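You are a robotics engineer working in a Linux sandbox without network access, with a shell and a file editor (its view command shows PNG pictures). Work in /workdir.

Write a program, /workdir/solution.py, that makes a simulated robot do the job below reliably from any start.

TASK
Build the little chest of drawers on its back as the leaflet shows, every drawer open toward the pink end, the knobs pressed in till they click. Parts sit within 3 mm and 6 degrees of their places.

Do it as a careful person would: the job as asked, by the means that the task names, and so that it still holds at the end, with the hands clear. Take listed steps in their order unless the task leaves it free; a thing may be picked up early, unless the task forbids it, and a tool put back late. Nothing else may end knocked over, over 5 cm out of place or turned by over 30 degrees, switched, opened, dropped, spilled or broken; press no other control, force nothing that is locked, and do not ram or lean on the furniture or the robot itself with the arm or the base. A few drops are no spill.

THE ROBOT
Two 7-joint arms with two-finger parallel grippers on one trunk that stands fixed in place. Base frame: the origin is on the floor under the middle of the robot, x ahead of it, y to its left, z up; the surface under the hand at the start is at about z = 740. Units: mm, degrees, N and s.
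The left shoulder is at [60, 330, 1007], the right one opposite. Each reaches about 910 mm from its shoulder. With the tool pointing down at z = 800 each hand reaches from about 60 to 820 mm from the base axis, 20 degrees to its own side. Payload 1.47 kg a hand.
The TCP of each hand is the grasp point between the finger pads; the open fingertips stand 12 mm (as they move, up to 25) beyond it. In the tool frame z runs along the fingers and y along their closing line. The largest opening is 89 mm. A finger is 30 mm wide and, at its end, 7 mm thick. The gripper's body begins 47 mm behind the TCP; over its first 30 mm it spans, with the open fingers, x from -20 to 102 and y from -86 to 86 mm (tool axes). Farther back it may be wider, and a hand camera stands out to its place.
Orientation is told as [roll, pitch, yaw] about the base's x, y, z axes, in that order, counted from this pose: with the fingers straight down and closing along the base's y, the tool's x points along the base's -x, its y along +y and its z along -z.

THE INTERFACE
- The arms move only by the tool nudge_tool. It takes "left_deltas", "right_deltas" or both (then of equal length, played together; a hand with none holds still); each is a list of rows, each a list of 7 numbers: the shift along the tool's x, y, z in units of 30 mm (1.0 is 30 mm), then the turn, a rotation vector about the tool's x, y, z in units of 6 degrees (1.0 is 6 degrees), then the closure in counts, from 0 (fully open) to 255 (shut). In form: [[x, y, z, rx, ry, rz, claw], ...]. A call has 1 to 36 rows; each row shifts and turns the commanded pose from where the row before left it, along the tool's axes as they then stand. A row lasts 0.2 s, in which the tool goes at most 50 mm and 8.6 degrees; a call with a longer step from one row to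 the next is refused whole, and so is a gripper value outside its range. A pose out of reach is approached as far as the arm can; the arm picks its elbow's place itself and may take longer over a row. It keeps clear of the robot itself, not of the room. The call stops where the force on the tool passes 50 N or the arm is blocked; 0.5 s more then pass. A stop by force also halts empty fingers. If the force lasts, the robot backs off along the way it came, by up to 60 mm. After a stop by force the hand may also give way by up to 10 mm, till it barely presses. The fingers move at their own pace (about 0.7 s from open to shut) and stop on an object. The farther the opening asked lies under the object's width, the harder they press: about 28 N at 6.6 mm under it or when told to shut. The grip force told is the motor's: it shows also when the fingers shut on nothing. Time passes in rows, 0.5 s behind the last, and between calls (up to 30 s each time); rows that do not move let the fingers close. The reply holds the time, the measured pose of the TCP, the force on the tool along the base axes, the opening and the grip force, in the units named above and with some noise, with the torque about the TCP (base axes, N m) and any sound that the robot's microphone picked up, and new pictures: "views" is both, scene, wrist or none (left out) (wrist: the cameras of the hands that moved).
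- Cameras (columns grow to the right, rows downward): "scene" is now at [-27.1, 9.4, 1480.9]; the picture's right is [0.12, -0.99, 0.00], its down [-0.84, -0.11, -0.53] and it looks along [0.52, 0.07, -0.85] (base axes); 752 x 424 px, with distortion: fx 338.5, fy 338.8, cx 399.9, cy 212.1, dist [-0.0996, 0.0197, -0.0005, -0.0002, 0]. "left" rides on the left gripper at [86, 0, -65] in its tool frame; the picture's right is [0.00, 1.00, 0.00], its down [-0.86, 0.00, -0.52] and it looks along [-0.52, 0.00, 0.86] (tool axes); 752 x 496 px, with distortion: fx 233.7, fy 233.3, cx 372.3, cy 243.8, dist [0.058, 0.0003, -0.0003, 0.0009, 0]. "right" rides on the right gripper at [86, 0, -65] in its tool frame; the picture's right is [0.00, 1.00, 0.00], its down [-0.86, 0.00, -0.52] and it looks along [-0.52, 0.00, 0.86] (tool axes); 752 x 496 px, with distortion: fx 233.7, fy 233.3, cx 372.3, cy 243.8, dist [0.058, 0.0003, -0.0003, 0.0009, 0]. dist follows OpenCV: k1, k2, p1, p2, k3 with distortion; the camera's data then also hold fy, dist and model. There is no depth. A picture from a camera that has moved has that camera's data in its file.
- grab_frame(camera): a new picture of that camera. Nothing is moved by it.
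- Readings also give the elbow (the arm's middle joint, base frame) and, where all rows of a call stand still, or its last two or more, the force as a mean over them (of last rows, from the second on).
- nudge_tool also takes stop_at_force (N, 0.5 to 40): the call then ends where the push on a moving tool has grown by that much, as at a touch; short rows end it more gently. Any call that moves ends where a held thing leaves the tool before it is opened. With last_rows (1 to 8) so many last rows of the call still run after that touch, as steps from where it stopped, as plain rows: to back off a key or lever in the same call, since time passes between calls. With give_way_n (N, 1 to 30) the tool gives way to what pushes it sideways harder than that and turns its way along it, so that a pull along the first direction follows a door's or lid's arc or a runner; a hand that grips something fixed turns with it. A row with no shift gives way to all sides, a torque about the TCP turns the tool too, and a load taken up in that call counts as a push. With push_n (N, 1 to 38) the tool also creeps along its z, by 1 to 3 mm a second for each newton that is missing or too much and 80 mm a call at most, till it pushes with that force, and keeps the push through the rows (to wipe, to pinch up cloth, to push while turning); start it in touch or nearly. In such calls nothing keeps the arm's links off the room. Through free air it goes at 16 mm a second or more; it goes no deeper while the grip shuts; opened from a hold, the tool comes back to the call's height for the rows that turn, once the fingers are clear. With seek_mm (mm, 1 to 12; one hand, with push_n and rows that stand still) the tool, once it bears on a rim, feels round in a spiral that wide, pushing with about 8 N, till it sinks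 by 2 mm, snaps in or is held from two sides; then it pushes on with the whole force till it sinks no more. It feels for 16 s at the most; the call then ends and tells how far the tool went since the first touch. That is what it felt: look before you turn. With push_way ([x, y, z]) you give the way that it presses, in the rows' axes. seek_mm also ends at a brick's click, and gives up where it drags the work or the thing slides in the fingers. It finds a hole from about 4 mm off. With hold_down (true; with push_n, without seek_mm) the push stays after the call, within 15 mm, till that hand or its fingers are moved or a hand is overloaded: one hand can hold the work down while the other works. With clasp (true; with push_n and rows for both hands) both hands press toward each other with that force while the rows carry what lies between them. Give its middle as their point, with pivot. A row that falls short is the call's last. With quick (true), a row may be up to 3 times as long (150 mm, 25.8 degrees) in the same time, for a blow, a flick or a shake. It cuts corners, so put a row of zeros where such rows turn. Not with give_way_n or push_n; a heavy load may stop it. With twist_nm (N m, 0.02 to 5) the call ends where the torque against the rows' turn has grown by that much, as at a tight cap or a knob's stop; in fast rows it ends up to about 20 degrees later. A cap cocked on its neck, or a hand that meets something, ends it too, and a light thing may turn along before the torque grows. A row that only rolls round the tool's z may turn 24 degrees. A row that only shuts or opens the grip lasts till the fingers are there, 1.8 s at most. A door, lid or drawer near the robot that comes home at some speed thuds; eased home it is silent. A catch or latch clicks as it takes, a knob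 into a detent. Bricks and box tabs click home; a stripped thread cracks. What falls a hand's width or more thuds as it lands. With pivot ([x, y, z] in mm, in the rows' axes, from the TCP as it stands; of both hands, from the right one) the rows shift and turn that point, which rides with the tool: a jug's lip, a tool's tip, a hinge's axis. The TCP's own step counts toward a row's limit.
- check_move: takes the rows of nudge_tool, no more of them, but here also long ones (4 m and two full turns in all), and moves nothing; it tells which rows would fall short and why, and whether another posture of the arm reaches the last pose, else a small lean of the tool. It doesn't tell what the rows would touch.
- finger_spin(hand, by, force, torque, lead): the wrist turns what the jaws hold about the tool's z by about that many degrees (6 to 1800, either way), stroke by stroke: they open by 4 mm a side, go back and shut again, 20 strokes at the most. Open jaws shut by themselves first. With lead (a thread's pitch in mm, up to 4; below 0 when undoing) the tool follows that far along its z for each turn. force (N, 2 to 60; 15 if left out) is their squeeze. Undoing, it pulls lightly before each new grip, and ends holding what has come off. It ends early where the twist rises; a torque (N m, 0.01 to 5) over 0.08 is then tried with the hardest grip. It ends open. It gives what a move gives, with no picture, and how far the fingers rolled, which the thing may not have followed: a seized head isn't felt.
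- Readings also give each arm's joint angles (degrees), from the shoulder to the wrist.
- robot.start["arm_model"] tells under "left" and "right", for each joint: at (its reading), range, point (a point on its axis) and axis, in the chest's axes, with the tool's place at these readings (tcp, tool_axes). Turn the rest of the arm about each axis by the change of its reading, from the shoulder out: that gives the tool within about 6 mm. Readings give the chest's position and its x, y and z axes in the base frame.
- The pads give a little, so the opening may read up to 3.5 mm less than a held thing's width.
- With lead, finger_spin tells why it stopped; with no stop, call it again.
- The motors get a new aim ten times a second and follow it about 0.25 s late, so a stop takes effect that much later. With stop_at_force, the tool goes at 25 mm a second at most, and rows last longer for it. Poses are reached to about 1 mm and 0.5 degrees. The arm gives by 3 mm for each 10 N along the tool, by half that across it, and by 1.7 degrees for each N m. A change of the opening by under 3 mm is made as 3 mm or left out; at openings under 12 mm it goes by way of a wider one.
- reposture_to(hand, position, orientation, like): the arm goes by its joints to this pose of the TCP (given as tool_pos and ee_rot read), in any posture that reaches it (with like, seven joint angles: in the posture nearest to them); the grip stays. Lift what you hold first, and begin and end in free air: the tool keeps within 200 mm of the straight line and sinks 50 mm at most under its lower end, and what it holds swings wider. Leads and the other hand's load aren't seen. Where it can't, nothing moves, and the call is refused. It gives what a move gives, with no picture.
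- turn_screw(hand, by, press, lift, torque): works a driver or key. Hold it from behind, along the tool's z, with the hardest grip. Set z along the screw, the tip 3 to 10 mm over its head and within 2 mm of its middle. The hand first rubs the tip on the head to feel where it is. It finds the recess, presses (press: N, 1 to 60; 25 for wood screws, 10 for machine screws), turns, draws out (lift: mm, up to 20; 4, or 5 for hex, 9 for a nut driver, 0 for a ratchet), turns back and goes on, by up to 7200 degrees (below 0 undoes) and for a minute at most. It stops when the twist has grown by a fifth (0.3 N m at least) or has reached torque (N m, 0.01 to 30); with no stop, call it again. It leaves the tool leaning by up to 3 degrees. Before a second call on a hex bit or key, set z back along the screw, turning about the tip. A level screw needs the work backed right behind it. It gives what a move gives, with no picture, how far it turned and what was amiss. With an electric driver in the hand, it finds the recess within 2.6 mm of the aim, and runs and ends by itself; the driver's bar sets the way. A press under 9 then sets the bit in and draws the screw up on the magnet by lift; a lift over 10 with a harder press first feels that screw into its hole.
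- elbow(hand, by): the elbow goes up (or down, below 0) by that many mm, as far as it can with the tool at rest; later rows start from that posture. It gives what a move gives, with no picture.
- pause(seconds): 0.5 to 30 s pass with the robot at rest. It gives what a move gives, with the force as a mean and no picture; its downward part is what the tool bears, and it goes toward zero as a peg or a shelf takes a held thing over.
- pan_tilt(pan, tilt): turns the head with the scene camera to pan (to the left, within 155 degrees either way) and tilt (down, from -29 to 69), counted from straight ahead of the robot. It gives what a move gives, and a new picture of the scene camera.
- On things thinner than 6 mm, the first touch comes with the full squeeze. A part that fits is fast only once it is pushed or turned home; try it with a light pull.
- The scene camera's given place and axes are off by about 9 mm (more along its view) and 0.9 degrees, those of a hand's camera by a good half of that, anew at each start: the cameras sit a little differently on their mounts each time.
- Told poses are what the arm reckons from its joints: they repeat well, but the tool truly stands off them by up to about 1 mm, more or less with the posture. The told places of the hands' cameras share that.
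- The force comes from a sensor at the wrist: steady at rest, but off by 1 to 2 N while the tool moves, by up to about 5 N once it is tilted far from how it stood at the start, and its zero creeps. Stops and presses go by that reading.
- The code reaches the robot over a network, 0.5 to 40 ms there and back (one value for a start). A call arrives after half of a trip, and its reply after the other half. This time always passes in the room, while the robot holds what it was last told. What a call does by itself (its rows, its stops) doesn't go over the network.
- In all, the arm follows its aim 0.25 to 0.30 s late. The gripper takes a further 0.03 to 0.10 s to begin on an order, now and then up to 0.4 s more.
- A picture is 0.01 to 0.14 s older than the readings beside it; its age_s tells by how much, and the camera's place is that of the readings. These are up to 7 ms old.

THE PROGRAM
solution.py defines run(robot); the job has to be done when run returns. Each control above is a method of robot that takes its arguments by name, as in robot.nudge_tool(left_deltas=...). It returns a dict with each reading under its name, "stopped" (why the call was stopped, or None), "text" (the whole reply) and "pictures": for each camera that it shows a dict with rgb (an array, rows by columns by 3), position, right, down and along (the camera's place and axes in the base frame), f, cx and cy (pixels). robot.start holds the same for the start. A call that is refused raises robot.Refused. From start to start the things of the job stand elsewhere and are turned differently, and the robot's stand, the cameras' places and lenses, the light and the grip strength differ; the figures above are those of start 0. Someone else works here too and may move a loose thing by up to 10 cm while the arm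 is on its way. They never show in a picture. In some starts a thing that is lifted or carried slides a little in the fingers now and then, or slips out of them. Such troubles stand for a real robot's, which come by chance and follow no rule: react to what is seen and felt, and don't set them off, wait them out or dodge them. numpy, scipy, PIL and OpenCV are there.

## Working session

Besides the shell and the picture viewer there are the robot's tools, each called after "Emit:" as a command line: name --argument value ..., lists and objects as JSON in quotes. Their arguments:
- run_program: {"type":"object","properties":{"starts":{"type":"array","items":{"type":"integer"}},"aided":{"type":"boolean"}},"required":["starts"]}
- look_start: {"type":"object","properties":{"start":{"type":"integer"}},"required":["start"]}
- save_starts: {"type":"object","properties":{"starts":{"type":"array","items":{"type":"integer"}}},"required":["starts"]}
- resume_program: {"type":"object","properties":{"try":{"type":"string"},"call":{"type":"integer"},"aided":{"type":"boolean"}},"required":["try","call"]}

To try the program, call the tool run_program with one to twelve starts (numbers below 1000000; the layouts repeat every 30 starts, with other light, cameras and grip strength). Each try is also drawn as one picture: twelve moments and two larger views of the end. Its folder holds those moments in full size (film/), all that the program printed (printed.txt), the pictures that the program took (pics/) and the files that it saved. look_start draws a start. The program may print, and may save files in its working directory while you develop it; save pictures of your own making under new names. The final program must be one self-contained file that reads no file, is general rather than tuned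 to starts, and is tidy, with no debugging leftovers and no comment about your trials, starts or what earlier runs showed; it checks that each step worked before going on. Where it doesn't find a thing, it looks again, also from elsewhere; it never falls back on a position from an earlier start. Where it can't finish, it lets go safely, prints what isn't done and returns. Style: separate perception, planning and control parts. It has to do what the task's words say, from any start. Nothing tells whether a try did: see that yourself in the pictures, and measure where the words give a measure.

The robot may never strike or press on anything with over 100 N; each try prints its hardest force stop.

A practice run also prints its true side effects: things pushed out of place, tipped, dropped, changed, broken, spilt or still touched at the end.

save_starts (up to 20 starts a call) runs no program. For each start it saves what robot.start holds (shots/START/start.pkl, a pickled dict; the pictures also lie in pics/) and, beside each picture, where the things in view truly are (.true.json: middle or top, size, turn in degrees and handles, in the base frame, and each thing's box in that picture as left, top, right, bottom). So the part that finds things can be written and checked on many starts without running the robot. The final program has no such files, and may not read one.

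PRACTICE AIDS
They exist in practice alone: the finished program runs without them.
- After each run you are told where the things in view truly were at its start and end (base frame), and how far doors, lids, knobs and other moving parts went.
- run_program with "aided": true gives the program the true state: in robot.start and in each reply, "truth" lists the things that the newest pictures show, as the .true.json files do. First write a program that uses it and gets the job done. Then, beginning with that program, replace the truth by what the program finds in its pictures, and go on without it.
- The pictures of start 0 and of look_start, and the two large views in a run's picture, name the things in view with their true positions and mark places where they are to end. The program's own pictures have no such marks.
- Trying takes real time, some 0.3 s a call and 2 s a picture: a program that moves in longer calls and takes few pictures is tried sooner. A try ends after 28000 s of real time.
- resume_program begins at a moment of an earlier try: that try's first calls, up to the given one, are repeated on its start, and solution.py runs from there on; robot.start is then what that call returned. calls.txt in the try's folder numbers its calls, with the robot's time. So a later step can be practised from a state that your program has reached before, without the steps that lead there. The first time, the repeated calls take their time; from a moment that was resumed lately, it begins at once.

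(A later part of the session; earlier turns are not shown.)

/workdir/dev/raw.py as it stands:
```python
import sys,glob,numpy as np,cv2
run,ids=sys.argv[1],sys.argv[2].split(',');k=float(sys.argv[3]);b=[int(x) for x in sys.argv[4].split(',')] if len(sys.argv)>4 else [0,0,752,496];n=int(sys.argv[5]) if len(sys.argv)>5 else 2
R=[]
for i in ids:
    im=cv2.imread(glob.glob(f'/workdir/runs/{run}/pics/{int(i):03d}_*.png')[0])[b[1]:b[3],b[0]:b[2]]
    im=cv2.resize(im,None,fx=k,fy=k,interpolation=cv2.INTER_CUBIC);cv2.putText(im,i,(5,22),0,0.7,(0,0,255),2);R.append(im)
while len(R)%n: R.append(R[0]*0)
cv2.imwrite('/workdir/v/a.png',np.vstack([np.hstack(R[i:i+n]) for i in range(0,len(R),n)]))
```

View /workdir/v/ends.png

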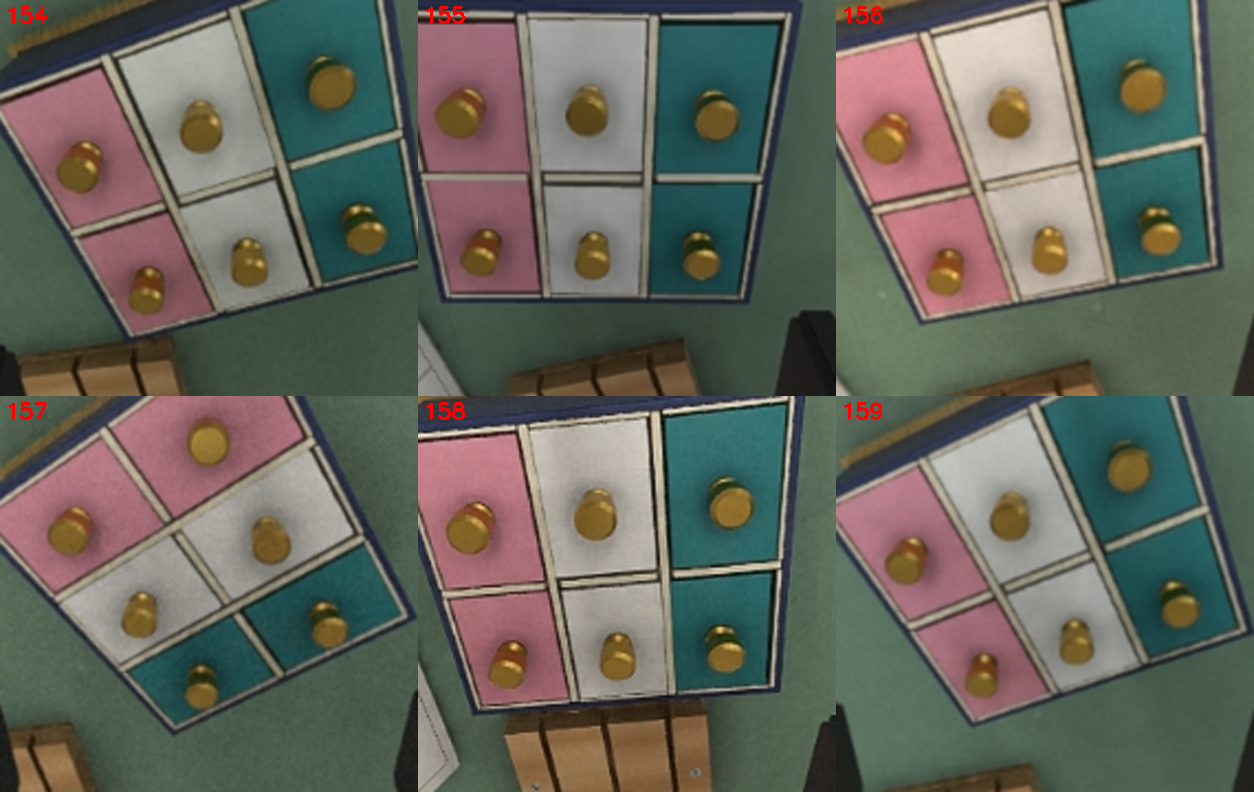

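Emit:
run_program --starts '[160,161,162,163,164,165]'

```text
start 160: the program ran to its end; ended at 1025 s after 593 calls; force stops 0; side effects: none; picture: runs/060_start160/film.png
truly, at the start (base frame, mm): gold chest back middle [550.0, 167.0, 748.0], turned -30.0 degrees; blue chest sleeve middle [476.0, 391.0, 770.0], turned 64.0 degrees; two-slot divider middle [589.0, 350.0, 776.0], turned -90.0 degrees; one-slot divider middle [626.0, 350.0, 776.0], turned -90.0 degrees; one-slot divider middle [662.0, 350.0, 776.0], turned -90.0 degrees; pink little drawer middle [373.0, 48.0, 770.0], turned -109.0 degrees; pink little drawer middle [455.0, 8.0, 770.0], turned -87.0 degrees; white little drawer middle [531.0, 18.0, 770.0], turned -88.0 degrees; white little drawer middle [478.0, -90.0, 770.0], turned -81.0 degrees; teal little drawer middle [417.0, -218.0, 770.0], turned 72.0 degrees; teal little drawer middle [560.0, -173.0, 770.0], turned 179.0 degrees; drawer knob middle [544.0, -86.0, 747.0], turned -65.0 degrees; drawer knob middle [589.0, -2.0, 747.0], turned 166.0 degrees; drawer knob middle [669.0, 139.0, 747.0], turned -78.0 degrees; drawer knob middle [745.0, -190.0, 747.0], turned -1.0 degrees; drawer knob middle [820.0, -85.0, 747.0], turned -14.0 degrees
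truly, at the end (base frame, mm): gold chest back middle [551.0, 168.0, 748.0], turned -30.0 degrees; blue chest sleeve middle [552.0, 168.0, 773.0], turned -30.0 degrees; two-slot divider middle [552.0, 168.0, 773.0], turned 60.0 degrees; one-slot divider middle [562.0, 187.0, 773.0], turned 150.0 degrees; one-slot divider middle [541.0, 149.0, 773.0], turned -30.0 degrees; pink little drawer middle [548.0, 221.0, 773.0], turned 150.0 degrees; pink little drawer middle [599.0, 191.0, 773.0], turned 150.0 degrees; white little drawer middle [526.0, 184.0, 773.0], turned 150.0 degrees; white little drawer middle [578.0, 155.0, 773.0], turned 150.0 degrees; teal little drawer middle [506.0, 146.0, 773.0], turned 151.0 degrees; teal little drawer middle [556.0, 116.0, 773.0], turned 150.0 degrees; drawer knob middle [599.0, 191.0, 808.0], turned -75.0 degrees; drawer knob middle [548.0, 221.0, 808.0], turned 168.0 degrees; drawer knob middle [506.0, 146.0, 808.0], turned -41.0 degrees; drawer knob middle [578.0, 155.0, 808.0], turned 153.0 degrees; drawer knob middle [556.0, 116.0, 808.0], turned -86.0 degrees
Setback: the pink drawer is not where it was
The chest is built.

start 161: the program ran to its end; ended at 983 s after 568 calls; force stops 0; side effects: none; picture: runs/060_start161/film.png
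truly, at the start (base frame, mm): gold chest back middle [450.0, 96.0, 748.0], turned -83.0 degrees; blue chest sleeve middle [378.0, 282.0, 770.0], turned 32.0 degrees; two-slot divider middle [539.0, 300.0, 776.0], turned -90.0 degrees; one-slot divider middle [576.0, 300.0, 776.0], turned -90.0 degrees; one-slot divider middle [612.0, 300.0, 776.0], turned -90.0 degrees; pink little drawer middle [305.0, -156.0, 770.0], turned 16.0 degrees; pink little drawer middle [491.0, -24.0, 770.0], turned 101.0 degrees; white little drawer middle [381.0, -138.0, 770.0], turned 96.0 degrees; white little drawer middle [398.0, -46.0, 770.0], turned -105.0 degrees; teal little drawer middle [402.0, -220.0, 770.0], turned 155.0 degrees; teal little drawer middle [459.0, -138.0, 770.0], turned 62.0 degrees; drawer knob middle [536.0, -173.0, 747.0], turned 44.0 degrees; drawer knob middle [541.0, -131.0, 747.0], turned 73.0 degrees; drawer knob middle [629.0, -83.0, 747.0], turned 154.0 degrees; drawer knob middle [490.0, -226.0, 747.0], turned -30.0 degrees; drawer knob middle [599.0, 88.0, 747.0], turned -149.0 degrees
truly, at the end (base frame, mm): gold chest back middle [453.0, 97.0, 748.0], turned -83.0 degrees; blue chest sleeve middle [454.0, 97.0, 773.0], turned 97.0 degrees; two-slot divider middle [454.0, 97.0, 773.0], turned 7.0 degrees; one-slot divider middle [433.0, 95.0, 773.0], turned 97.0 degrees; one-slot divider middle [475.0, 100.0, 773.0], turned -83.0 degrees; pink little drawer middle [501.0, 72.0, 773.0], turned 97.0 degrees; pink little drawer middle [493.0, 132.0, 773.0], turned 97.0 degrees; white little drawer middle [450.0, 126.0, 773.0], turned 97.0 degrees; white little drawer middle [457.0, 68.0, 773.0], turned 97.0 degrees; teal little drawer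 middle [408.0, 121.0, 773.0], turned 97.0 degrees; teal little drawer middle [414.0, 62.0, 773.0], turned 96.0 degrees; drawer knob middle [450.0, 126.0, 808.0], turned -84.0 degrees; drawer knob middle [500.0, 72.0, 808.0], turned -98.0 degrees; drawer knob middle [414.0, 62.0, 808.0], turned -52.0 degrees; drawer knob middle [408.0, 121.0, 808.0], turned -80.0 degrees; drawer knob middle [457.0, 68.0, 808.0], turned -81.0 degrees
Setback: the pink drawer is not where it was
The chest is built.

start 162: the program ran to its end; ended at 1035 s after 622 calls; force stops 0; side effects: none; picture: runs/060_start162/film.png
truly, at the start (base frame, mm): gold chest back middle [510.0, 204.0, 748.0], turned 88.0 degrees; blue chest sleeve middle [447.0, 412.0, 770.0], turned 56.0 degrees; two-slot divider middle [589.0, 400.0, 776.0], turned -90.0 degrees; one-slot divider middle [626.0, 400.0, 776.0], turned -90.0 degrees; one-slot divider middle [662.0, 400.0, 776.0], turned -90.0 degrees; pink little drawer middle [434.0, 66.0, 770.0], turned -117.0 degrees; pink little drawer middle [552.0, 57.0, 770.0], turned -93.0 degrees; white little drawer middle [351.0, 77.0, 770.0], turned -87.0 degrees; white little drawer middle [491.0, -21.0, 770.0], turned -58.0 degrees; teal little drawer middle [401.0, -139.0, 770.0], turned -92.0 degrees; teal little drawer middle [595.0, -57.0, 770.0], turned 76.0 degrees; drawer knob middle [679.0, -22.0, 747.0], turned 139.0 degrees; drawer knob middle [630.0, 231.0, 747.0], turned 131.0 degrees; drawer knob middle [560.0, -180.0, 747.0], turned -102.0 degrees; drawer knob middle [497.0, -155.0, 747.0], turned -49.0 degrees; drawer knob middle [664.0, 109.0, 747.0], turned 28.0 degrees
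truly, at the end (base frame, mm): gold chest back middle [515.0, 205.0, 748.0], turned 88.0 degrees; blue chest sleeve middle [516.0, 205.0, 773.0], turned 88.0 degrees; two-slot divider middle [516.0, 205.0, 773.0], turned 178.0 degrees; one-slot divider middle [538.0, 204.0, 773.0], turned -92.0 degrees; one-slot divider middle [495.0, 206.0, 773.0], turned -92.0 degrees; pink little drawer middle [560.0, 233.0, 773.0], turned 88.0 degrees; pink little drawer middle [559.0, 174.0, 773.0], turned 88.0 degrees; white little drawer middle [516.0, 176.0, 773.0], turned 89.0 degrees; white little drawer middle [517.0, 235.0, 773.0], turned 88.0 degrees; teal little drawer middle [473.0, 237.0, 773.0], turned 88.0 degrees; teal little drawer middle [472.0, 177.0, 773.0], turned 88.0 degrees; drawer knob middle [516.0, 176.0, 808.0], turned -58.0 degrees; drawer knob middle [473.0, 237.0, 808.0], turned -94.0 degrees; drawer knob middle [560.0, 233.0, 808.0], turned -90.0 degrees; drawer knob middle [517.0, 235.0, 808.0], turned 164.0 degrees; drawer knob middle [559.0, 174.0, 808.0], turned -80.0 degrees
The chest is built.

start 163: the program ran to its end; ended at 1063 s after 590 calls; force stops 0; side effects: none; picture: runs/060_start163/film.png
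truly, at the start (base frame, mm): gold chest back middle [484.0, 101.0, 748.0], turned 141.0 degrees; blue chest sleeve middle [347.0, 358.0, 770.0], turned 27.0 degrees; two-slot divider middle [489.0, 300.0, 776.0], turned -90.0 degrees; one-slot divider middle [526.0, 300.0, 776.0], turned -90.0 degrees; one-slot divider middle [562.0, 300.0, 776.0], turned -90.0 degrees; pink little drawer middle [319.0, 1.0, 770.0], turned -83.0 degrees; pink little drawer middle [478.0, -51.0, 770.0], turned 86.0 degrees; white little drawer middle [328.0, -101.0, 770.0], turned -142.0 degrees; white little drawer middle [446.0, -131.0, 770.0], turned -161.0 degrees; teal little drawer middle [301.0, -231.0, 770.0], turned -129.0 degrees; teal little drawer middle [382.0, -206.0, 770.0], turned -83.0 degrees; drawer knob middle [595.0, 256.0, 747.0], turned 120.0 degrees; drawer knob middle [505.0, -110.0, 747.0], turned -108.0 degrees; drawer knob middle [473.0, -189.0, 747.0], turned 40.0 degrees; drawer knob middle [402.0, -36.0, 747.0], turned 53.0 degrees; drawer knob middle [473.0, -271.0, 747.0], turned -45.0 degrees
truly, at the end (base frame, mm): gold chest back middle [486.0, 102.0, 748.0], turned 142.0 degrees; blue chest sleeve middle [487.0, 103.0, 773.0], turned -38.0 degrees; two-slot divider middle [487.0, 103.0, 773.0], turned 52.0 degrees; one-slot divider middle [500.0, 120.0, 773.0], turned -38.0 degrees; one-slot divider middle [474.0, 86.0, 773.0], turned -38.0 degrees; pink little drawer middle [490.0, 155.0, 773.0], turned 142.0 degrees; pink little drawer middle [536.0, 119.0, 773.0], turned 142.0 degrees; white little drawer middle [464.0, 122.0, 773.0], turned 142.0 degrees; white little drawer middle [510.0, 84.0, 773.0], turned 142.0 degrees; teal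 little drawer middle [438.0, 87.0, 773.0], turned 142.0 degrees; teal little drawer middle [484.0, 50.0, 773.0], turned 142.0 degrees; drawer knob middle [464.0, 122.0, 808.0], turned 140.0 degrees; drawer knob middle [490.0, 155.0, 808.0], turned 176.0 degrees; drawer knob middle [438.0, 87.0, 808.0], turned -85.0 degrees; drawer knob middle [484.0, 50.0, 808.0], turned -96.0 degrees; drawer knob middle [510.0, 84.0, 808.0], turned 142.0 degrees
Setback: the teal drawer is not where it was
The chest is built.

start 164: the program ran to its end; ended at 2514 s after 1260 calls; force stops 0; side effects: chest upright on the floor; picture: runs/060_start164/film.png
truly, at the start (base frame, mm): gold chest back middle [597.0, 136.0, 748.0], turned 9.0 degrees; blue chest sleeve middle [462.0, 345.0, 770.0], turned -165.0 degrees; two-slot divider middle [639.0, 300.0, 776.0], turned -90.0 degrees; one-slot divider middle [676.0, 300.0, 776.0], turned -90.0 degrees; one-slot divider middle [712.0, 300.0, 776.0], turned -90.0 degrees; pink little drawer middle [427.0, 64.0, 770.0], turned -166.0 degrees; pink little drawer middle [627.0, -15.0, 770.0], turned -109.0 degrees; white little drawer middle [445.0, -23.0, 770.0], turned 25.0 degrees; white little drawer middle [491.0, -123.0, 770.0], turned -62.0 degrees; teal little drawer middle [501.0, -218.0, 770.0], turned 46.0 degrees; teal little drawer middle [588.0, -162.0, 770.0], turned 12.0 degrees; drawer knob middle [633.0, -83.0, 747.0], turned 54.0 degrees; drawer knob middle [565.0, -107.0, 747.0], turned -97.0 degrees; drawer knob middle [790.0, -150.0, 747.0], turned -174.0 degrees; drawer knob middle [530.0, 13.0, 747.0], turned 58.0 degrees; drawer knob middle [835.0, -211.0, 747.0], turned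 -178.0 degrees
truly, at the end (base frame, mm): gold chest back middle [600.0, 137.0, 748.0], turned 11.0 degrees; blue chest sleeve middle [601.0, 131.0, 780.0], turned -168.0 degrees; two-slot divider middle [323.0, 209.0, 1.0], turned -86.0 degrees; one-slot divider middle [676.0, 300.0, 776.0], turned -90.0 degrees; one-slot divider middle [712.0, 300.0, 776.0], turned -90.0 degrees; pink little drawer middle [427.0, 64.0, 770.0], turned -166.0 degrees; pink little drawer middle [627.0, -15.0, 770.0], turned -109.0 degrees; white little drawer middle [445.0, -23.0, 770.0], turned 25.0 degrees; white little drawer middle [491.0, -123.0, 770.0], turned -62.0 degrees; teal little drawer middle [501.0, -218.0, 770.0], turned 46.0 degrees; teal little drawer middle [588.0, -162.0, 770.0], turned 12.0 degrees; drawer knob middle [633.0, -83.0, 747.0], turned 54.0 degrees; drawer knob middle [565.0, -107.0, 747.0], turned -97.0 degrees; drawer knob middle [790.0, -150.0, 747.0], turned -174.0 degrees; drawer knob middle [530.0, 13.0, 747.0], turned 58.0 degrees; drawer knob middle [835.0, -211.0, 747.0], turned -178.0 degrees
Setback: the chest is not where it was
Setback: the chest is not where it was
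Setback: the chest is not where it was
Setback: the sleeve was not found
Setback: the sleeve was not found
Setback: the sleeve was not found
Setback: the sleeve was not found
Setback: the sleeve was not found
Setback: the sleeve was not found
Setback: the sleeve was not found
Not built in: pink drawer, pink drawer, teal drawer, teal drawer, white drawer, white drawer, long divider, cross divider, cross divider, knob, knob, knob, knob, knob, knob.

start 165: the program ran to its end; ended at 1352 s after 753 calls; force stops 0; side effects: none; picture: runs/060_start165/film.png
truly, at the start (base frame, mm): gold chest back middle [536.0, 140.0, 748.0], turned 88.0 degrees; blue chest sleeve middle [427.0, 341.0, 770.0], turned -46.0 degrees; two-slot divider middle [589.0, 350.0, 776.0], turned -90.0 degrees; one-slot divider middle [626.0, 350.0, 776.0], turned -90.0 degrees; one-slot divider middle [662.0, 350.0, 776.0], turned -90.0 degrees; pink little drawer middle [365.0, -63.0, 770.0], turned 140.0 degrees; pink little drawer middle [424.0, 75.0, 770.0], turned -85.0 degrees; white little drawer middle [466.0, -34.0, 770.0], turned -75.0 degrees; white little drawer middle [551.0, -76.0, 770.0], turned -30.0 degrees; teal little drawer middle [445.0, -156.0, 770.0], turned 55.0 degrees; teal little drawer middle [578.0, -192.0, 770.0], turned -102.0 degrees; drawer knob middle [585.0, 2.0, 747.0], turned -33.0 degrees; drawer knob middle [548.0, 293.0, 747.0], turned -79.0 degrees; drawer knob middle [697.0, -150.0, 747.0], turned 33.0 degrees; drawer knob middle [655.0, 203.0, 747.0], turned 105.0 degrees; drawer knob middle [527.0, -235.0, 747.0], turned -179.0 degrees
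truly, at the end (base frame, mm): gold chest back middle [538.0, 142.0, 748.0], turned 89.0 degrees; blue chest sleeve middle [538.0, 142.0, 773.0], turned -91.0 degrees; two-slot divider middle [539.0, 142.0, 773.0], turned 179.0 degrees; one-slot divider middle [517.0, 142.0, 773.0], turned -91.0 degrees; one-slot divider middle [560.0, 141.0, 773.0], turned -91.0 degrees; pink little drawer middle [582.0, 171.0, 773.0], turned 89.0 degrees; pink little drawer middle [581.0, 111.0, 773.0], turned 89.0 degrees; white little drawer middle [537.0, 113.0, 773.0], turned 89.0 degrees; white little drawer middle [540.0, 171.0, 773.0], turned 89.0 degrees; teal little drawer middle [494.0, 115.0, 773.0], turned 89.0 degrees; teal little drawer middle [496.0, 172.0, 773.0], turned 89.0 degrees; drawer knob middle [540.0, 171.0, 808.0], turned 151.0 degrees; drawer knob middle [496.0, 172.0, 808.0], turned 145.0 degrees; drawer knob middle [582.0, 171.0, 808.0], turned -108.0 degrees; drawer knob middle [581.0, 111.0, 808.0], turned -128.0 degrees; drawer knob middle [494.0, 115.0, 808.0], turned 134.0 degrees
Setback: the fingers met something on their way round the knob
Setback: the fingers met something on their way round the knob
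Setback: the fingers met something on their way round the knob
Setback: the knob does not find its hole
Setback: the fingers met something on their way round the knob
The chest is built.
```

View /workdir/runs/060_start164/film.png

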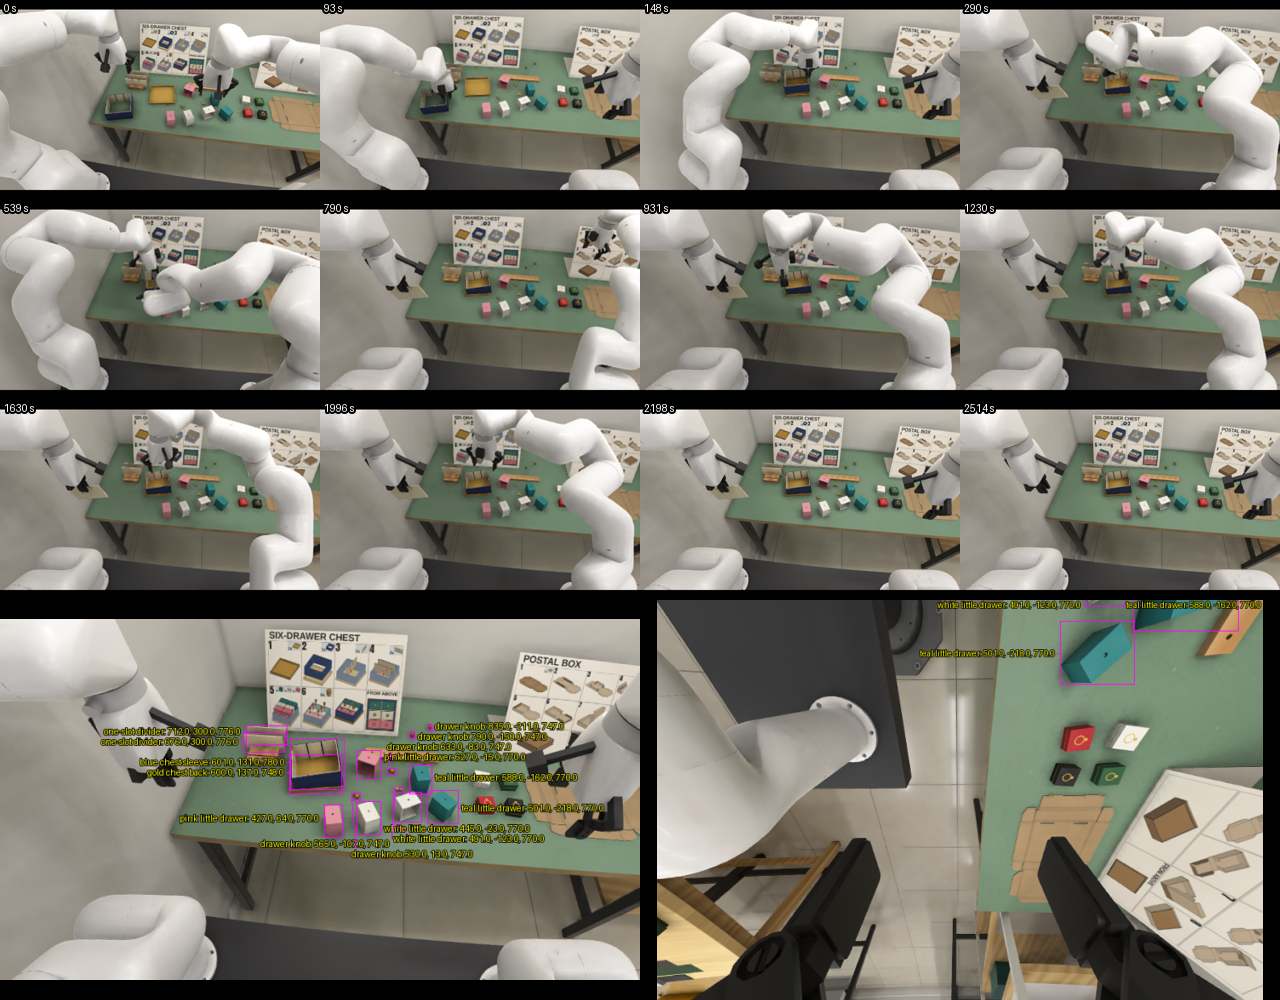

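```bash
cd /workdir; cp solution.py dev/solution_11of12.py; ls runs/060_start164/pics | grep png | sort -n | head -50 | tr '\n' ' '; echo; sed -n 40,110p runs/060_start164/calls.txt | tr '\n' ';'; echo; tail -12 runs/060_start164/calls.txt; sed -n 158,340p src/85_fitter.py
```

```text
000_left.png 000_right.png 000_scene.png 005_scene.png 007_left.png 010_left.png 014_left.png 016_left.png 019_left.png 025_right.png 028_right.png 030_right.png 034_right.png 037_right.png 039_right.png 047_left.png 049_left.png 060_left.png 063_left.png 067_left.png 072_left.png 077_left.png 082_left.png 087_left.png 091_left.png 096_left.png 101_left.png 106_left.png 115_left.png 118_left.png 122_left.png 125_left.png 128_left.png 140_left.png 141_right.png 144_left.png 145_right.png 155_right.png 158_right.png 163_right.png 167_right.png 171_right.png 179_left.png 180_right.png 182_left.png 183_right.png 188_left.png 189_right.png 199_right.png 202_right.png 
40 90.9 s nudge_tool;41 93.4 s nudge_tool;42 94.6 s nudge_tool;43 96.2 s nudge_tool;44 97.6 s nudge_tool;45 98.6 s reposture_to;46 100.9 s reposture_to;47 102.6 s reposture_to;48 103.3 s nudge_tool;49 105.8 s nudge_tool;50 106.6 s nudge_tool;51 108.8 s nudge_tool;52 109.9 s nudge_tool;53 110.8 s nudge_tool;54 111.6 s nudge_tool;55 114.0 s nudge_tool;56 115.9 s nudge_tool;57 116.8 s nudge_tool;58 117.6 s nudge_tool;59 119.8 s nudge_tool;60 121.5 s nudge_tool;61 122.5 s nudge_tool;62 123.2 s nudge_tool;63 125.7 s nudge_tool;64 127.4 s nudge_tool;65 128.4 s nudge_tool;66 129.1 s nudge_tool;67 131.1 s nudge_tool;68 132.9 s nudge_tool;69 133.8 s nudge_tool;70 134.6 s nudge_tool;71 136.8 s nudge_tool;72 138.7 s nudge_tool;73 139.7 s nudge_tool;74 140.4 s nudge_tool;75 142.5 s nudge_tool;76 144.2 s nudge_tool;77 145.2 s nudge_tool;78 145.9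 s nudge_tool;79 147.9 s nudge_tool;80 149.6 s nudge_tool;81 150.6 s nudge_tool;82 151.3 s nudge_tool;83 153.5 s nudge_tool;84 155.3 s nudge_tool;85 156.2 s nudge_tool;86 157.0 s nudge_tool;87 160.0 s nudge_tool;88 161.7 s nudge_tool;89 162.7 s nudge_tool;90 164.0 s nudge_tool;91 164.9 s nudge_tool;92 166.3 s nudge_tool;93 167.2 s nudge_tool;94 168.0 s nudge_tool;95 170.1 s reposture_to;96 171.4 s nudge_tool;97 172.2 s nudge_tool;98 174.6 s reposture_to;99 176.9 s reposture_to;100 177.6 s nudge_tool;101 181.0 s reposture_to;102 183.3 s nudge_tool;103 184.1 s nudge_tool;104 185.3 s nudge_tool;105 186.1 s nudge_tool;106 186.9 s nudge_tool;107 189.0 s nudge_tool;108 190.2 s nudge_tool;109 191.7 s nudge_tool;110 193.0 s nudge_tool;
1249 2444.7 s reposture_to
1250 2447.2 s reposture_to
1251 2447.9 s nudge_tool
1252 2450.2 s nudge_tool
1253 2452.9 s reposture_to
1254 2490.3 s nudge_tool
1255 2498.1 s nudge_tool
1256 2505.8 s nudge_tool
1257 2508.2 s nudge_tool
1258 2509.1 s nudge_tool
1259 2512.1 s nudge_tool
1260 2513.6 s reposture_to
        self._measure_hold(move)

    def _follow_chest(self, pictures):
        if not self.tracker.follow_chest(pictures):
            self.world.base.lost = True
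            raise Failed("the chest is not where it was")

    def _aim_at_seat(self, move):
        """Measures the held part and the chest in the same pictures. Gives the tool's pose with the part seated."""
        thing, hand, pictures = move.thing, move.hand, self._measure_hold(move)
        if move.watched and self.tracker.upside_down(thing, pictures[1]):
            hand.hold(thing, spun(hand.grip, thing.shape, 1))
            move.grip = actual_grip(hand, move.grip)
            raise Failed(f"the {thing} is held upside down")
        self._follow_chest(pictures)
        return self.tracker.opening_for(thing, move.place, pictures[0]) @ inverse(hand.grip)

    def _line_up(self, move, tool, dodge):
        """Brings the part to just over the chest, in line with its seat. Gives the tool's pose with the part seated."""
        hand, entry = move.hand, ENTRY[move.thing.kind]
        hand.go(raised(tool, entry + (16 if move.thing.kind == "knob" else 5)), step=10, rest=1)
        tool = pose(dodge) @ hand.corrected(self._aim_at_seat(move))
        hand.go(raised(tool, entry + (4 if move.thing.kind == "knob" else 2)), step=6, rest=1)
        return tool

    def _lower(self, move, tool):
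        """Lowers a part that has entered the chest, easing it past what it catches on. Tells whether it got in.

        A drawer goes only so far that it slides home when it is let go."""
        hand, short = move.hand, move.grip.short
        for k, dodge in enumerate(spiral(4 if move.thing.kind in DIVIDERS else 10, 0.6)[1:]):
            aim = pose(dodge) @ tool
            if k:
                hand.go(raised(aim, hand.height_over(tool) + 3))
            if not hand.move(raised(aim, short + 4), step=3, stop_at_force=5):
                hand.move(raised(aim, short or -1.5), step=1.5, stop_at_force=6)
            self._check_hold(move)
            if hand.height_over(tool) < (0.55 * DEPTH if short else 4):
                return True
        return False

    def _slide_in(self, move, tool):
        """Lowers the part into its seat. Where it meets a rim, it is lifted and lined up anew, a little to one side."""
        hand, entry, jams = move.hand, ENTRY[move.thing.kind], 0
        doubt = (1.6, 0.6, 0) if move.thing.kind in DIVIDERS else (1, 1, 0)
        for dodge in spiral(16, 0.55):
            tool = self._line_up(move, tool, tool[:3, :3] @ (dodge * doubt))
            hand.move(raised(tool, entry - 4), step=1, stop_at_force=3)
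            if hand.height_over(tool) < entry - 3:
                if self._lower(move, tool):
                    return
                jams += 1
            if jams > 3:
                break
        move.thing.missed.append(move.grip)
        raise Failed(f"the {move.thing} does not go in")

    def _click_in(self, move, tool):
        """Tries the knob's peg on its hole lightly, and presses it in once it sinks. Tells whether it clicked.

        A touch on the drawer's front shows how high the knob sits in the fingers, which a picture can't."""
        thing, hand, entry = move.thing, move.hand, ENTRY["knob"]
        self.rig.sounds.clear()
        for along, aside, _ in spiral(18, 1.0):
            tool = self._line_up(move, tool, along * tool[:3, 2] + 0.45 * aside * tool[:3, 1])
            hand.move(raised(tool, -1), step=1, stop_at_force=3)
            self._check_hold(move)
            height = hand.height_over(tool)
            if height < 0.45 * entry:
                for force, options in ((15, dict(seek_mm=2)), (26, dict(rows=8))):
                    if not self.rig.clicked:
                        hand.press(force, **options)
                if self.rig.clicked or hand.height_over(tool) > -4:
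                    return self.rig.clicked
                break
            lower = 0.6 * (height - entry)
            hand.hold(thing, inverse(hand.tool) @ raised(thing.pose, -lower))
            tool = raised(tool, lower)
        thing.missed.append(move.grip)
        raise Failed("the knob does not find its hole")

    def press_home(self, thing):
        """Presses on a built-in part with the shut fingertips. One that is then not at its height counts as lost."""
        knob = thing.kind == "knob"
        aside = (0, 0) if knob else FITTING[thing.kind][0].tool[:2, 3]
        top = apply(self.world.seat(thing.place), (*aside, thing.shape.skin[:, 2].max()))
        hand, tool = self.scout.motion.toucher(top)
        self.scout.travel(hand, raised(tool, HOVER), [tool])
        hand.set_opening(0)
        hand.go(raised(tool, 10 if knob else 35), step=10)
        hand.move(raised(tool, -1), step=2, stop_at_force=4)
        self.rig.sounds.clear()
        hand.press(37 if knob else 12, rows=12)
        hand.press(2, rows=6)
        height = hand.height_over(tool)
        hand.go(raised(hand.aim, HOVER))
        if abs(height) > 2.2 and not (knob and self.rig.clicked):
            thing.place, thing.lost, thing.pose = None, True, raised(thing.pose, max(height, 0))
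            raise Failed(f"the {thing} is not home")

    def _check_seated(self, thing, pictures):
        height = self.tracker.height_over_seat(thing, pictures)
        if height is None and thing.kind in ("drawer", "knob"):
            thing.place, thing.lost = None, True
            raise Failed(f"the {thing} is not in its place")
        if height is None or height > 2:
            self.press_home(thing)

    def build_in(self, move):
        thing, hand = move.thing, move.hand
        tool = self.world.seat(move.place) @ move.grip.tool
        self.scout.travel(hand, raised(tool, ENTRY[thing.kind] + 40), [raised(tool, move.grip.short)])
        self._check_hold(move)
        move.watched = thing.kind in DIVIDERS and self.scout.watch(self.scout.motion.other(hand), thing)
        tool = self._aim_at_seat(move)
        clicked = self._click_in(move, tool) if thing.kind == "knob" else self._slide_in(move, tool)
        self._check_hold(move)
        self._let_go(hand, move.grip)
        thing.place, thing.pose = move.place, self.world.seat(move.place)
        hand.go(raised(hand.aim, 25), step=8)
        hand.go(raised(hand.aim, 45))
        if not clicked:
            picture = hand.look()
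            self.tracker.follow_chest([picture])
            self._check_seated(thing, [picture])
            if thing.kind == "knob":
                self.press_home(thing)

    def adopt(self, thing):
        """Counts a part that was found in a free place of the chest as built in, and presses it home."""
        place = self.world.place_reached(thing)
        if place is not None:
            thing.place, thing.pose = place, self.world.seat(place)
            self.press_home(thing)

    def inspect(self, *kinds):
        """Looks at the chest from two sides, and presses home the parts of these kinds that stand proud."""
        pictures = self.scout.close_views(self.world.base.middle, (80, -80), 170, 0.45)
        self._follow_chest(pictures)
        for thing in self.world.chest:
            if thing.kind in kinds:
                self._check_seated(thing, pictures)

    def carry_out(self, move):
        """Takes the part, unless it is in the hand, and does the move. A grip that can't be got to counts as missed."""
        actions = {"build in": self.build_in, "set down": self.set_down, "hand over": self.hand_over, "drag": self.drag}
        try:
            if move.hand.load is None and move.action != "drag":
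                self.take(move)
            actions[move.action](move)
        except Refused:
            move.thing.missed.append(move.second or move.grip)
            raise

    def withdraw(self, move):
        """After a failure: sees whether the part is still held, and raises the hands that are low."""
        if move.hand.load is not None:
            move.hand.set_opening(move.grip.width - 7)
            if not self._holds(move):
                move.hand.load, move.thing.lost = None, True
        for hand in self.rig.hands:
            height = TABLE + 150 - hand.tool[2, 3]
            if height > 5:
                hand.move(raised(hand.aim, min(height, 20)), step=5)
                hand.move(raised(hand.aim, max(height - 20, 0)), step=15)
```

```bash
cd /workdir && python3 dev/raw.py 060_start164 49,60,63,67,87,106,115,118,122,155,158,163 0.62 0,0,752,496 3
```

```text
(no output)
```

View /workdir/v/a.png

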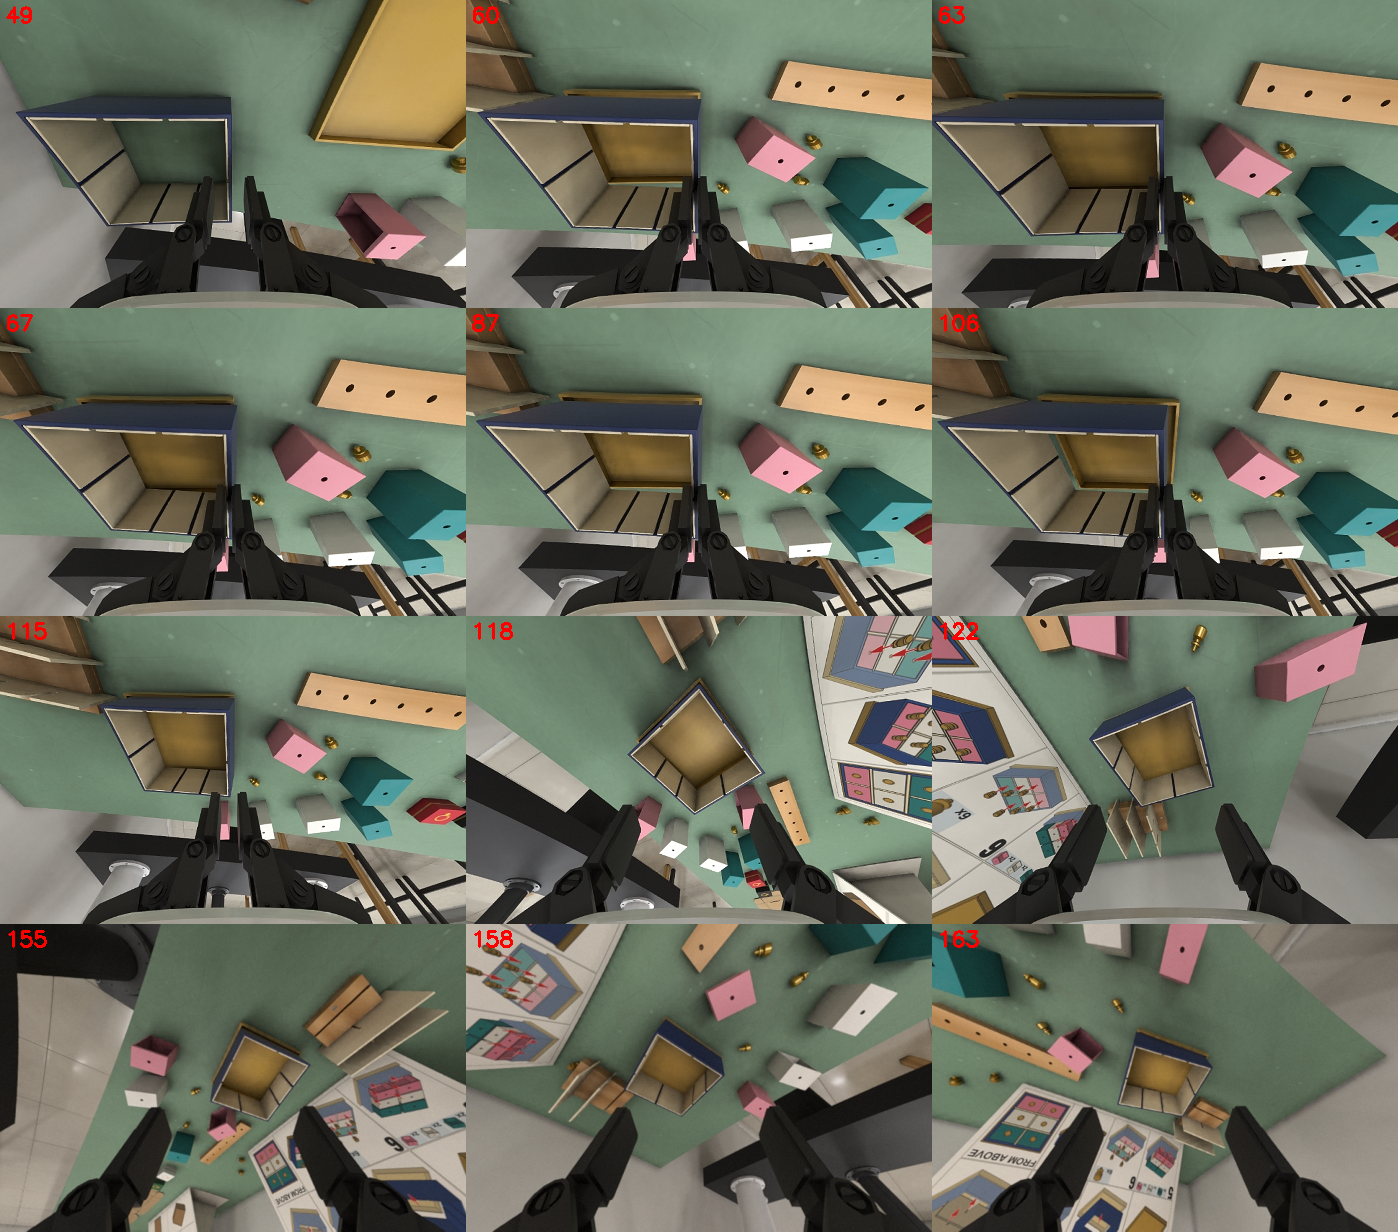

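```bash
cd /workdir && sed -n 227,340p src/45_tracking.py; grep -n "def putting_away" -A25 src/60_move_planning.py; grep -n "^ENTRY\|^FITTING" -A8 src/*.py | cut -d: -f2- | cut -c1-170; grep -n "def place_reached" -A16 src/25_world.py
```

```text
    def glimpse(self, thing, pictures):
        """Places a standing thing roughly, by its silhouette alone."""
        for score, frame in self.candidates(thing, pictures, [UPRIGHT], 3)[:1]:
            if score > 0.3:
                self._moved(thing, frame)

    def follow_chest(self, pictures):
        """Refines the chest's pose, and then where the dividers stand in their play. Tells whether it is there."""
        if not self.follow(self.world.base, pictures):
            return False
        for part in self.world.chest:
            if part.kind in DIVIDERS:
                screens, seat = self.world.solids([part], near=part.middle).grown(-0.2), self.world.seat(part.place)
                part.pose = fit_pose(pictures, part.shape, seat, seat, (0, 0.3, 0, 0, 0, 0.25), screens)[0]
        return True

    def align(self, picture):
        """Turns a picture's camera so that it shows the chest where it is known to be: the arms disagree a little."""
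        base = self.world.base
        screens, eye = self._screens(base, base.pose), picture.frame
        start = search_pose([picture], base.shape, base.pose, eye, {3: (1.2, 0.2), 4: (1.2, 0.2)}, screens)
        frame, merit = fit_pose([picture], base.shape, start, eye, (0.7, 0.7, 0.7, 1, 1, 0.3), screens, base.pose)
        if merit > 0.5:
            picture.told = base.pose @ inverse(frame) @ picture.told

    def opening_for(self, thing, place, picture):
        """The seat of a part, moved to the middle of the opening that it has to go through."""
        seat = self.world.seat(place)
        if thing.kind == "knob":
            top = seat[:3, 3] - KNOB_COLLAR * UP
            drawer = min((t for t in self.world.chest if t.kind == "drawer"),
                         key=lambda t: np.linalg.norm(t.middle - top))
            pixel = find_hole(picture, top, 3)
            if pixel is not None and picture.shows(top[None], thing.shape.boxes.grown(2).moved(thing.pose))[0]:
                drawer.pose = pose(picture.on_level(pixel, top[2])[0] - apply(drawer.pose, DEPTH * UP)) @ drawer.pose
            return pose(apply(drawer.pose, (DEPTH + KNOB_COLLAR) * UP), seat[:3, :3])
        if thing.kind == "drawer":
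            for part in self.world.chest:
                home = self.world.seat(part.place)
                if part.kind in DIVIDERS and abs(apply(inverse(home), seat[:3, 3])[1]) < 35:
                    offset = apply(inverse(part.pose), seat[:3, 3])[1] - apply(inverse(home), seat[:3, 3])[1]
                    seat = pose(-offset / 2 * home[:3, 1]) @ seat
            seat = seat @ shift(x=math.copysign(0.2, place[0, 3]))
        return seat

    def height_over_seat(self, thing, pictures):
        """Fits a part that has been let go in the chest. Gives how high it stands; None if it isn't seen there."""
        seat = self.world.seat(thing.place)
        if thing.kind == "knob":
            others = self.world.solids([thing], above=seat[2, 3])
            scores = [match_silhouette([picture], thing.shape, paints_of("knob"), seat, 3, [0], others, 0.5)[1]
                      for picture in pictures]
            return 0.0 if max(scores) > 0.2 else None
        screens, fits = self.world.solids([thing], near=thing.middle).grown(-0.2), []
        for height in (0, 4, 8, 12, 16, 20):
            fits.append(fit_pose(pictures, thing.shape, raised(seat, height), seat, (0.4, 0.4, 30, 0.1, 0.1, 0.5),
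                                 screens))
            if fits[-1][1] > 0.7:
                break
        frame, merit = max(fits, key=lambda fit: fit[1])
        return frame[2, 3] - seat[2, 3] if merit > 0.35 else None

    def held_pose(self, thing, pictures, opening):
        """Where a held thing truly is, as it may have slid or swung between the pads; where it was, if that is unclear.

        The first picture is the holding hand's, which sees a board that it pinches only edge-on."""
        if thing.kind == "knob":
            fits = [match_silhouette(pictures, thing.shape, paints_of("knob"), thing.pose, reach, [0], Boxes(), 0.25)
                    for reach in (2.5, 7)]
            frame, score = fits[bool(fits[1][1] > fits[0][1] + 0.1)]
            sharper, merit = centred_on_top(pictures[0], frame) if frame[2, 2] > 0.9 else (None, 0)
            return sharper if merit > 0.5 else frame if score > 0.45 else thing.pose
        screens, watched = self.world.solids([thing], near=thing.middle).grown(-0.2), len(pictures) > 1
        pivot, free = pictures[0].tool @ shift(z=fingertip(opening) - 9), (2, 1, 2, 0.4, 2, 0.3)
        start = search_pose(pictures, thing.shape, thing.pose, pivot, {0: (1.5, 0.5), 1: (1.5, 0.5)}, screens)
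        frame, merit = fit_pose(pictures, thing.shape, start, pivot, free if watched else (1, 1, 0.2, 0.4, 0.6, 0.3),
                                screens, thing.pose)
        if watched or merit < 0.7 and (thing.kind not in DIVIDERS or opening > 10):
            sliding, settling = {0: (9, 1), 2: (15, 1), 4: (16, 1)}, {0: (3, 1), 2: (6, 1), 3: (2, 1)}
            starts = [search_pose(pictures[-1:], thing.shape, frame, pivot, sliding, screens)]
            if watched:     # a board that has slid to the fingertips may hang askew
                rolled = search_pose(pictures[:1], thing.shape, starts[0], pivot, {1: (2, 0.5), 3: (12, 1)}, screens)
                starts.append(search_pose(pictures, thing.shape, rolled, pivot, settling, screens))
            for start in starts:
                other = fit_pose(pictures, thing.shape, start, pivot, free, screens)
                if other[1] > merit + (0.03 if watched else 0.12):
                    frame, merit = other
        return frame if merit > 0.3 else thing.pose
443:    def putting_away(self, thing, hand, grip):
444-        """A move that leaves a held part on clear table, about as it is held; None if there is none."""
445-        for point, yaw in itertools.product(self._spots(thing), range(0, 360, 45)):
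446-            spot = flat_pose(*point, yaw) @ as_held(thing, grip)
447-            lowest = min(apply(spot, thing.shape.skin)[:, 2].min(),
448-                         apply(spot @ grip.tool, hand_shape(round(grip.opening)).skin)[:, 2].min())
449-            if self._takes(thing, raised(spot, TABLE - lowest), [grip], [hand]):
450-                return Move("set down", 0, thing, hand, grip, spot=raised(spot, TABLE - lowest))
451-        return None
23:ENTRY = {"sleeve": 13.0, "long divider": DEPTH, "cross divider": DEPTH, "drawer": DEPTH, "knob": KNOB_TIP - KNOB_COLLAR}
src/20_models.py-24-
src/20_models.py-25-

src/20_models.py-27-    corners = [(a, b, z), (-a, b, z), (-a, -b, z), (a, -b, z)]
] + corners[:1]))
src/20_models.py-29-
src/20_models.py-30-

--
97:FITTING = {kind: [grip for grip in grips if grip.short is not None] for kind, grips in GRIPS.items()}

src/60_move_planning.py-99-    GRIPS[_kind] += box_grips(SHAPES[_kind])
src/60_move_planning.py-100-
src/60_move_planning.py-101-
src/60_move_planning.py-102-@functools.lru_cache(maxsize=None)

src/60_move_planning.py-104-    """Whether one hand can come for a part with the second grip, and the other then leave it from the first."""
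3, 2] @ second.tool[:3, 2] > 0.5:
71:    def place_reached(self, thing):
72-        """The free place that a loose part has sunk more than half way into; None if there is none."""
73-        for place in self.places_for(thing):
74-            offset = inverse(self.seat(place)) @ thing.pose
75-            if np.linalg.norm(offset[:2, 3]) < 3 and offset[2, 3] < 0.55 * ENTRY[thing.kind] and np.linalg.norm(
76-                    rotation_vector(offset)) < 8:
77-                return place
78-        return None
79-
80-    def solids(self, skip=(), coarse=False, near=None, above=-math.inf):
81-        """The boxes of the things, or their hulls if `coarse`; only of those near a point and above a height."""
82-        boxes = Boxes()
83-        for thing in self.things:
84-            if thing not in skip and not thing.lost and (near is None or np.linalg.norm(thing.middle - near) < 260):
85-                hull = thing.shape.hull.moved(thing.pose)
86-                if thing.middle[2] + np.abs(thing.pose[2, :3]) @ thing.shape.half > above:
87-                    boxes += hull if coarse else thing.shape.boxes.moved(thing.pose)
```

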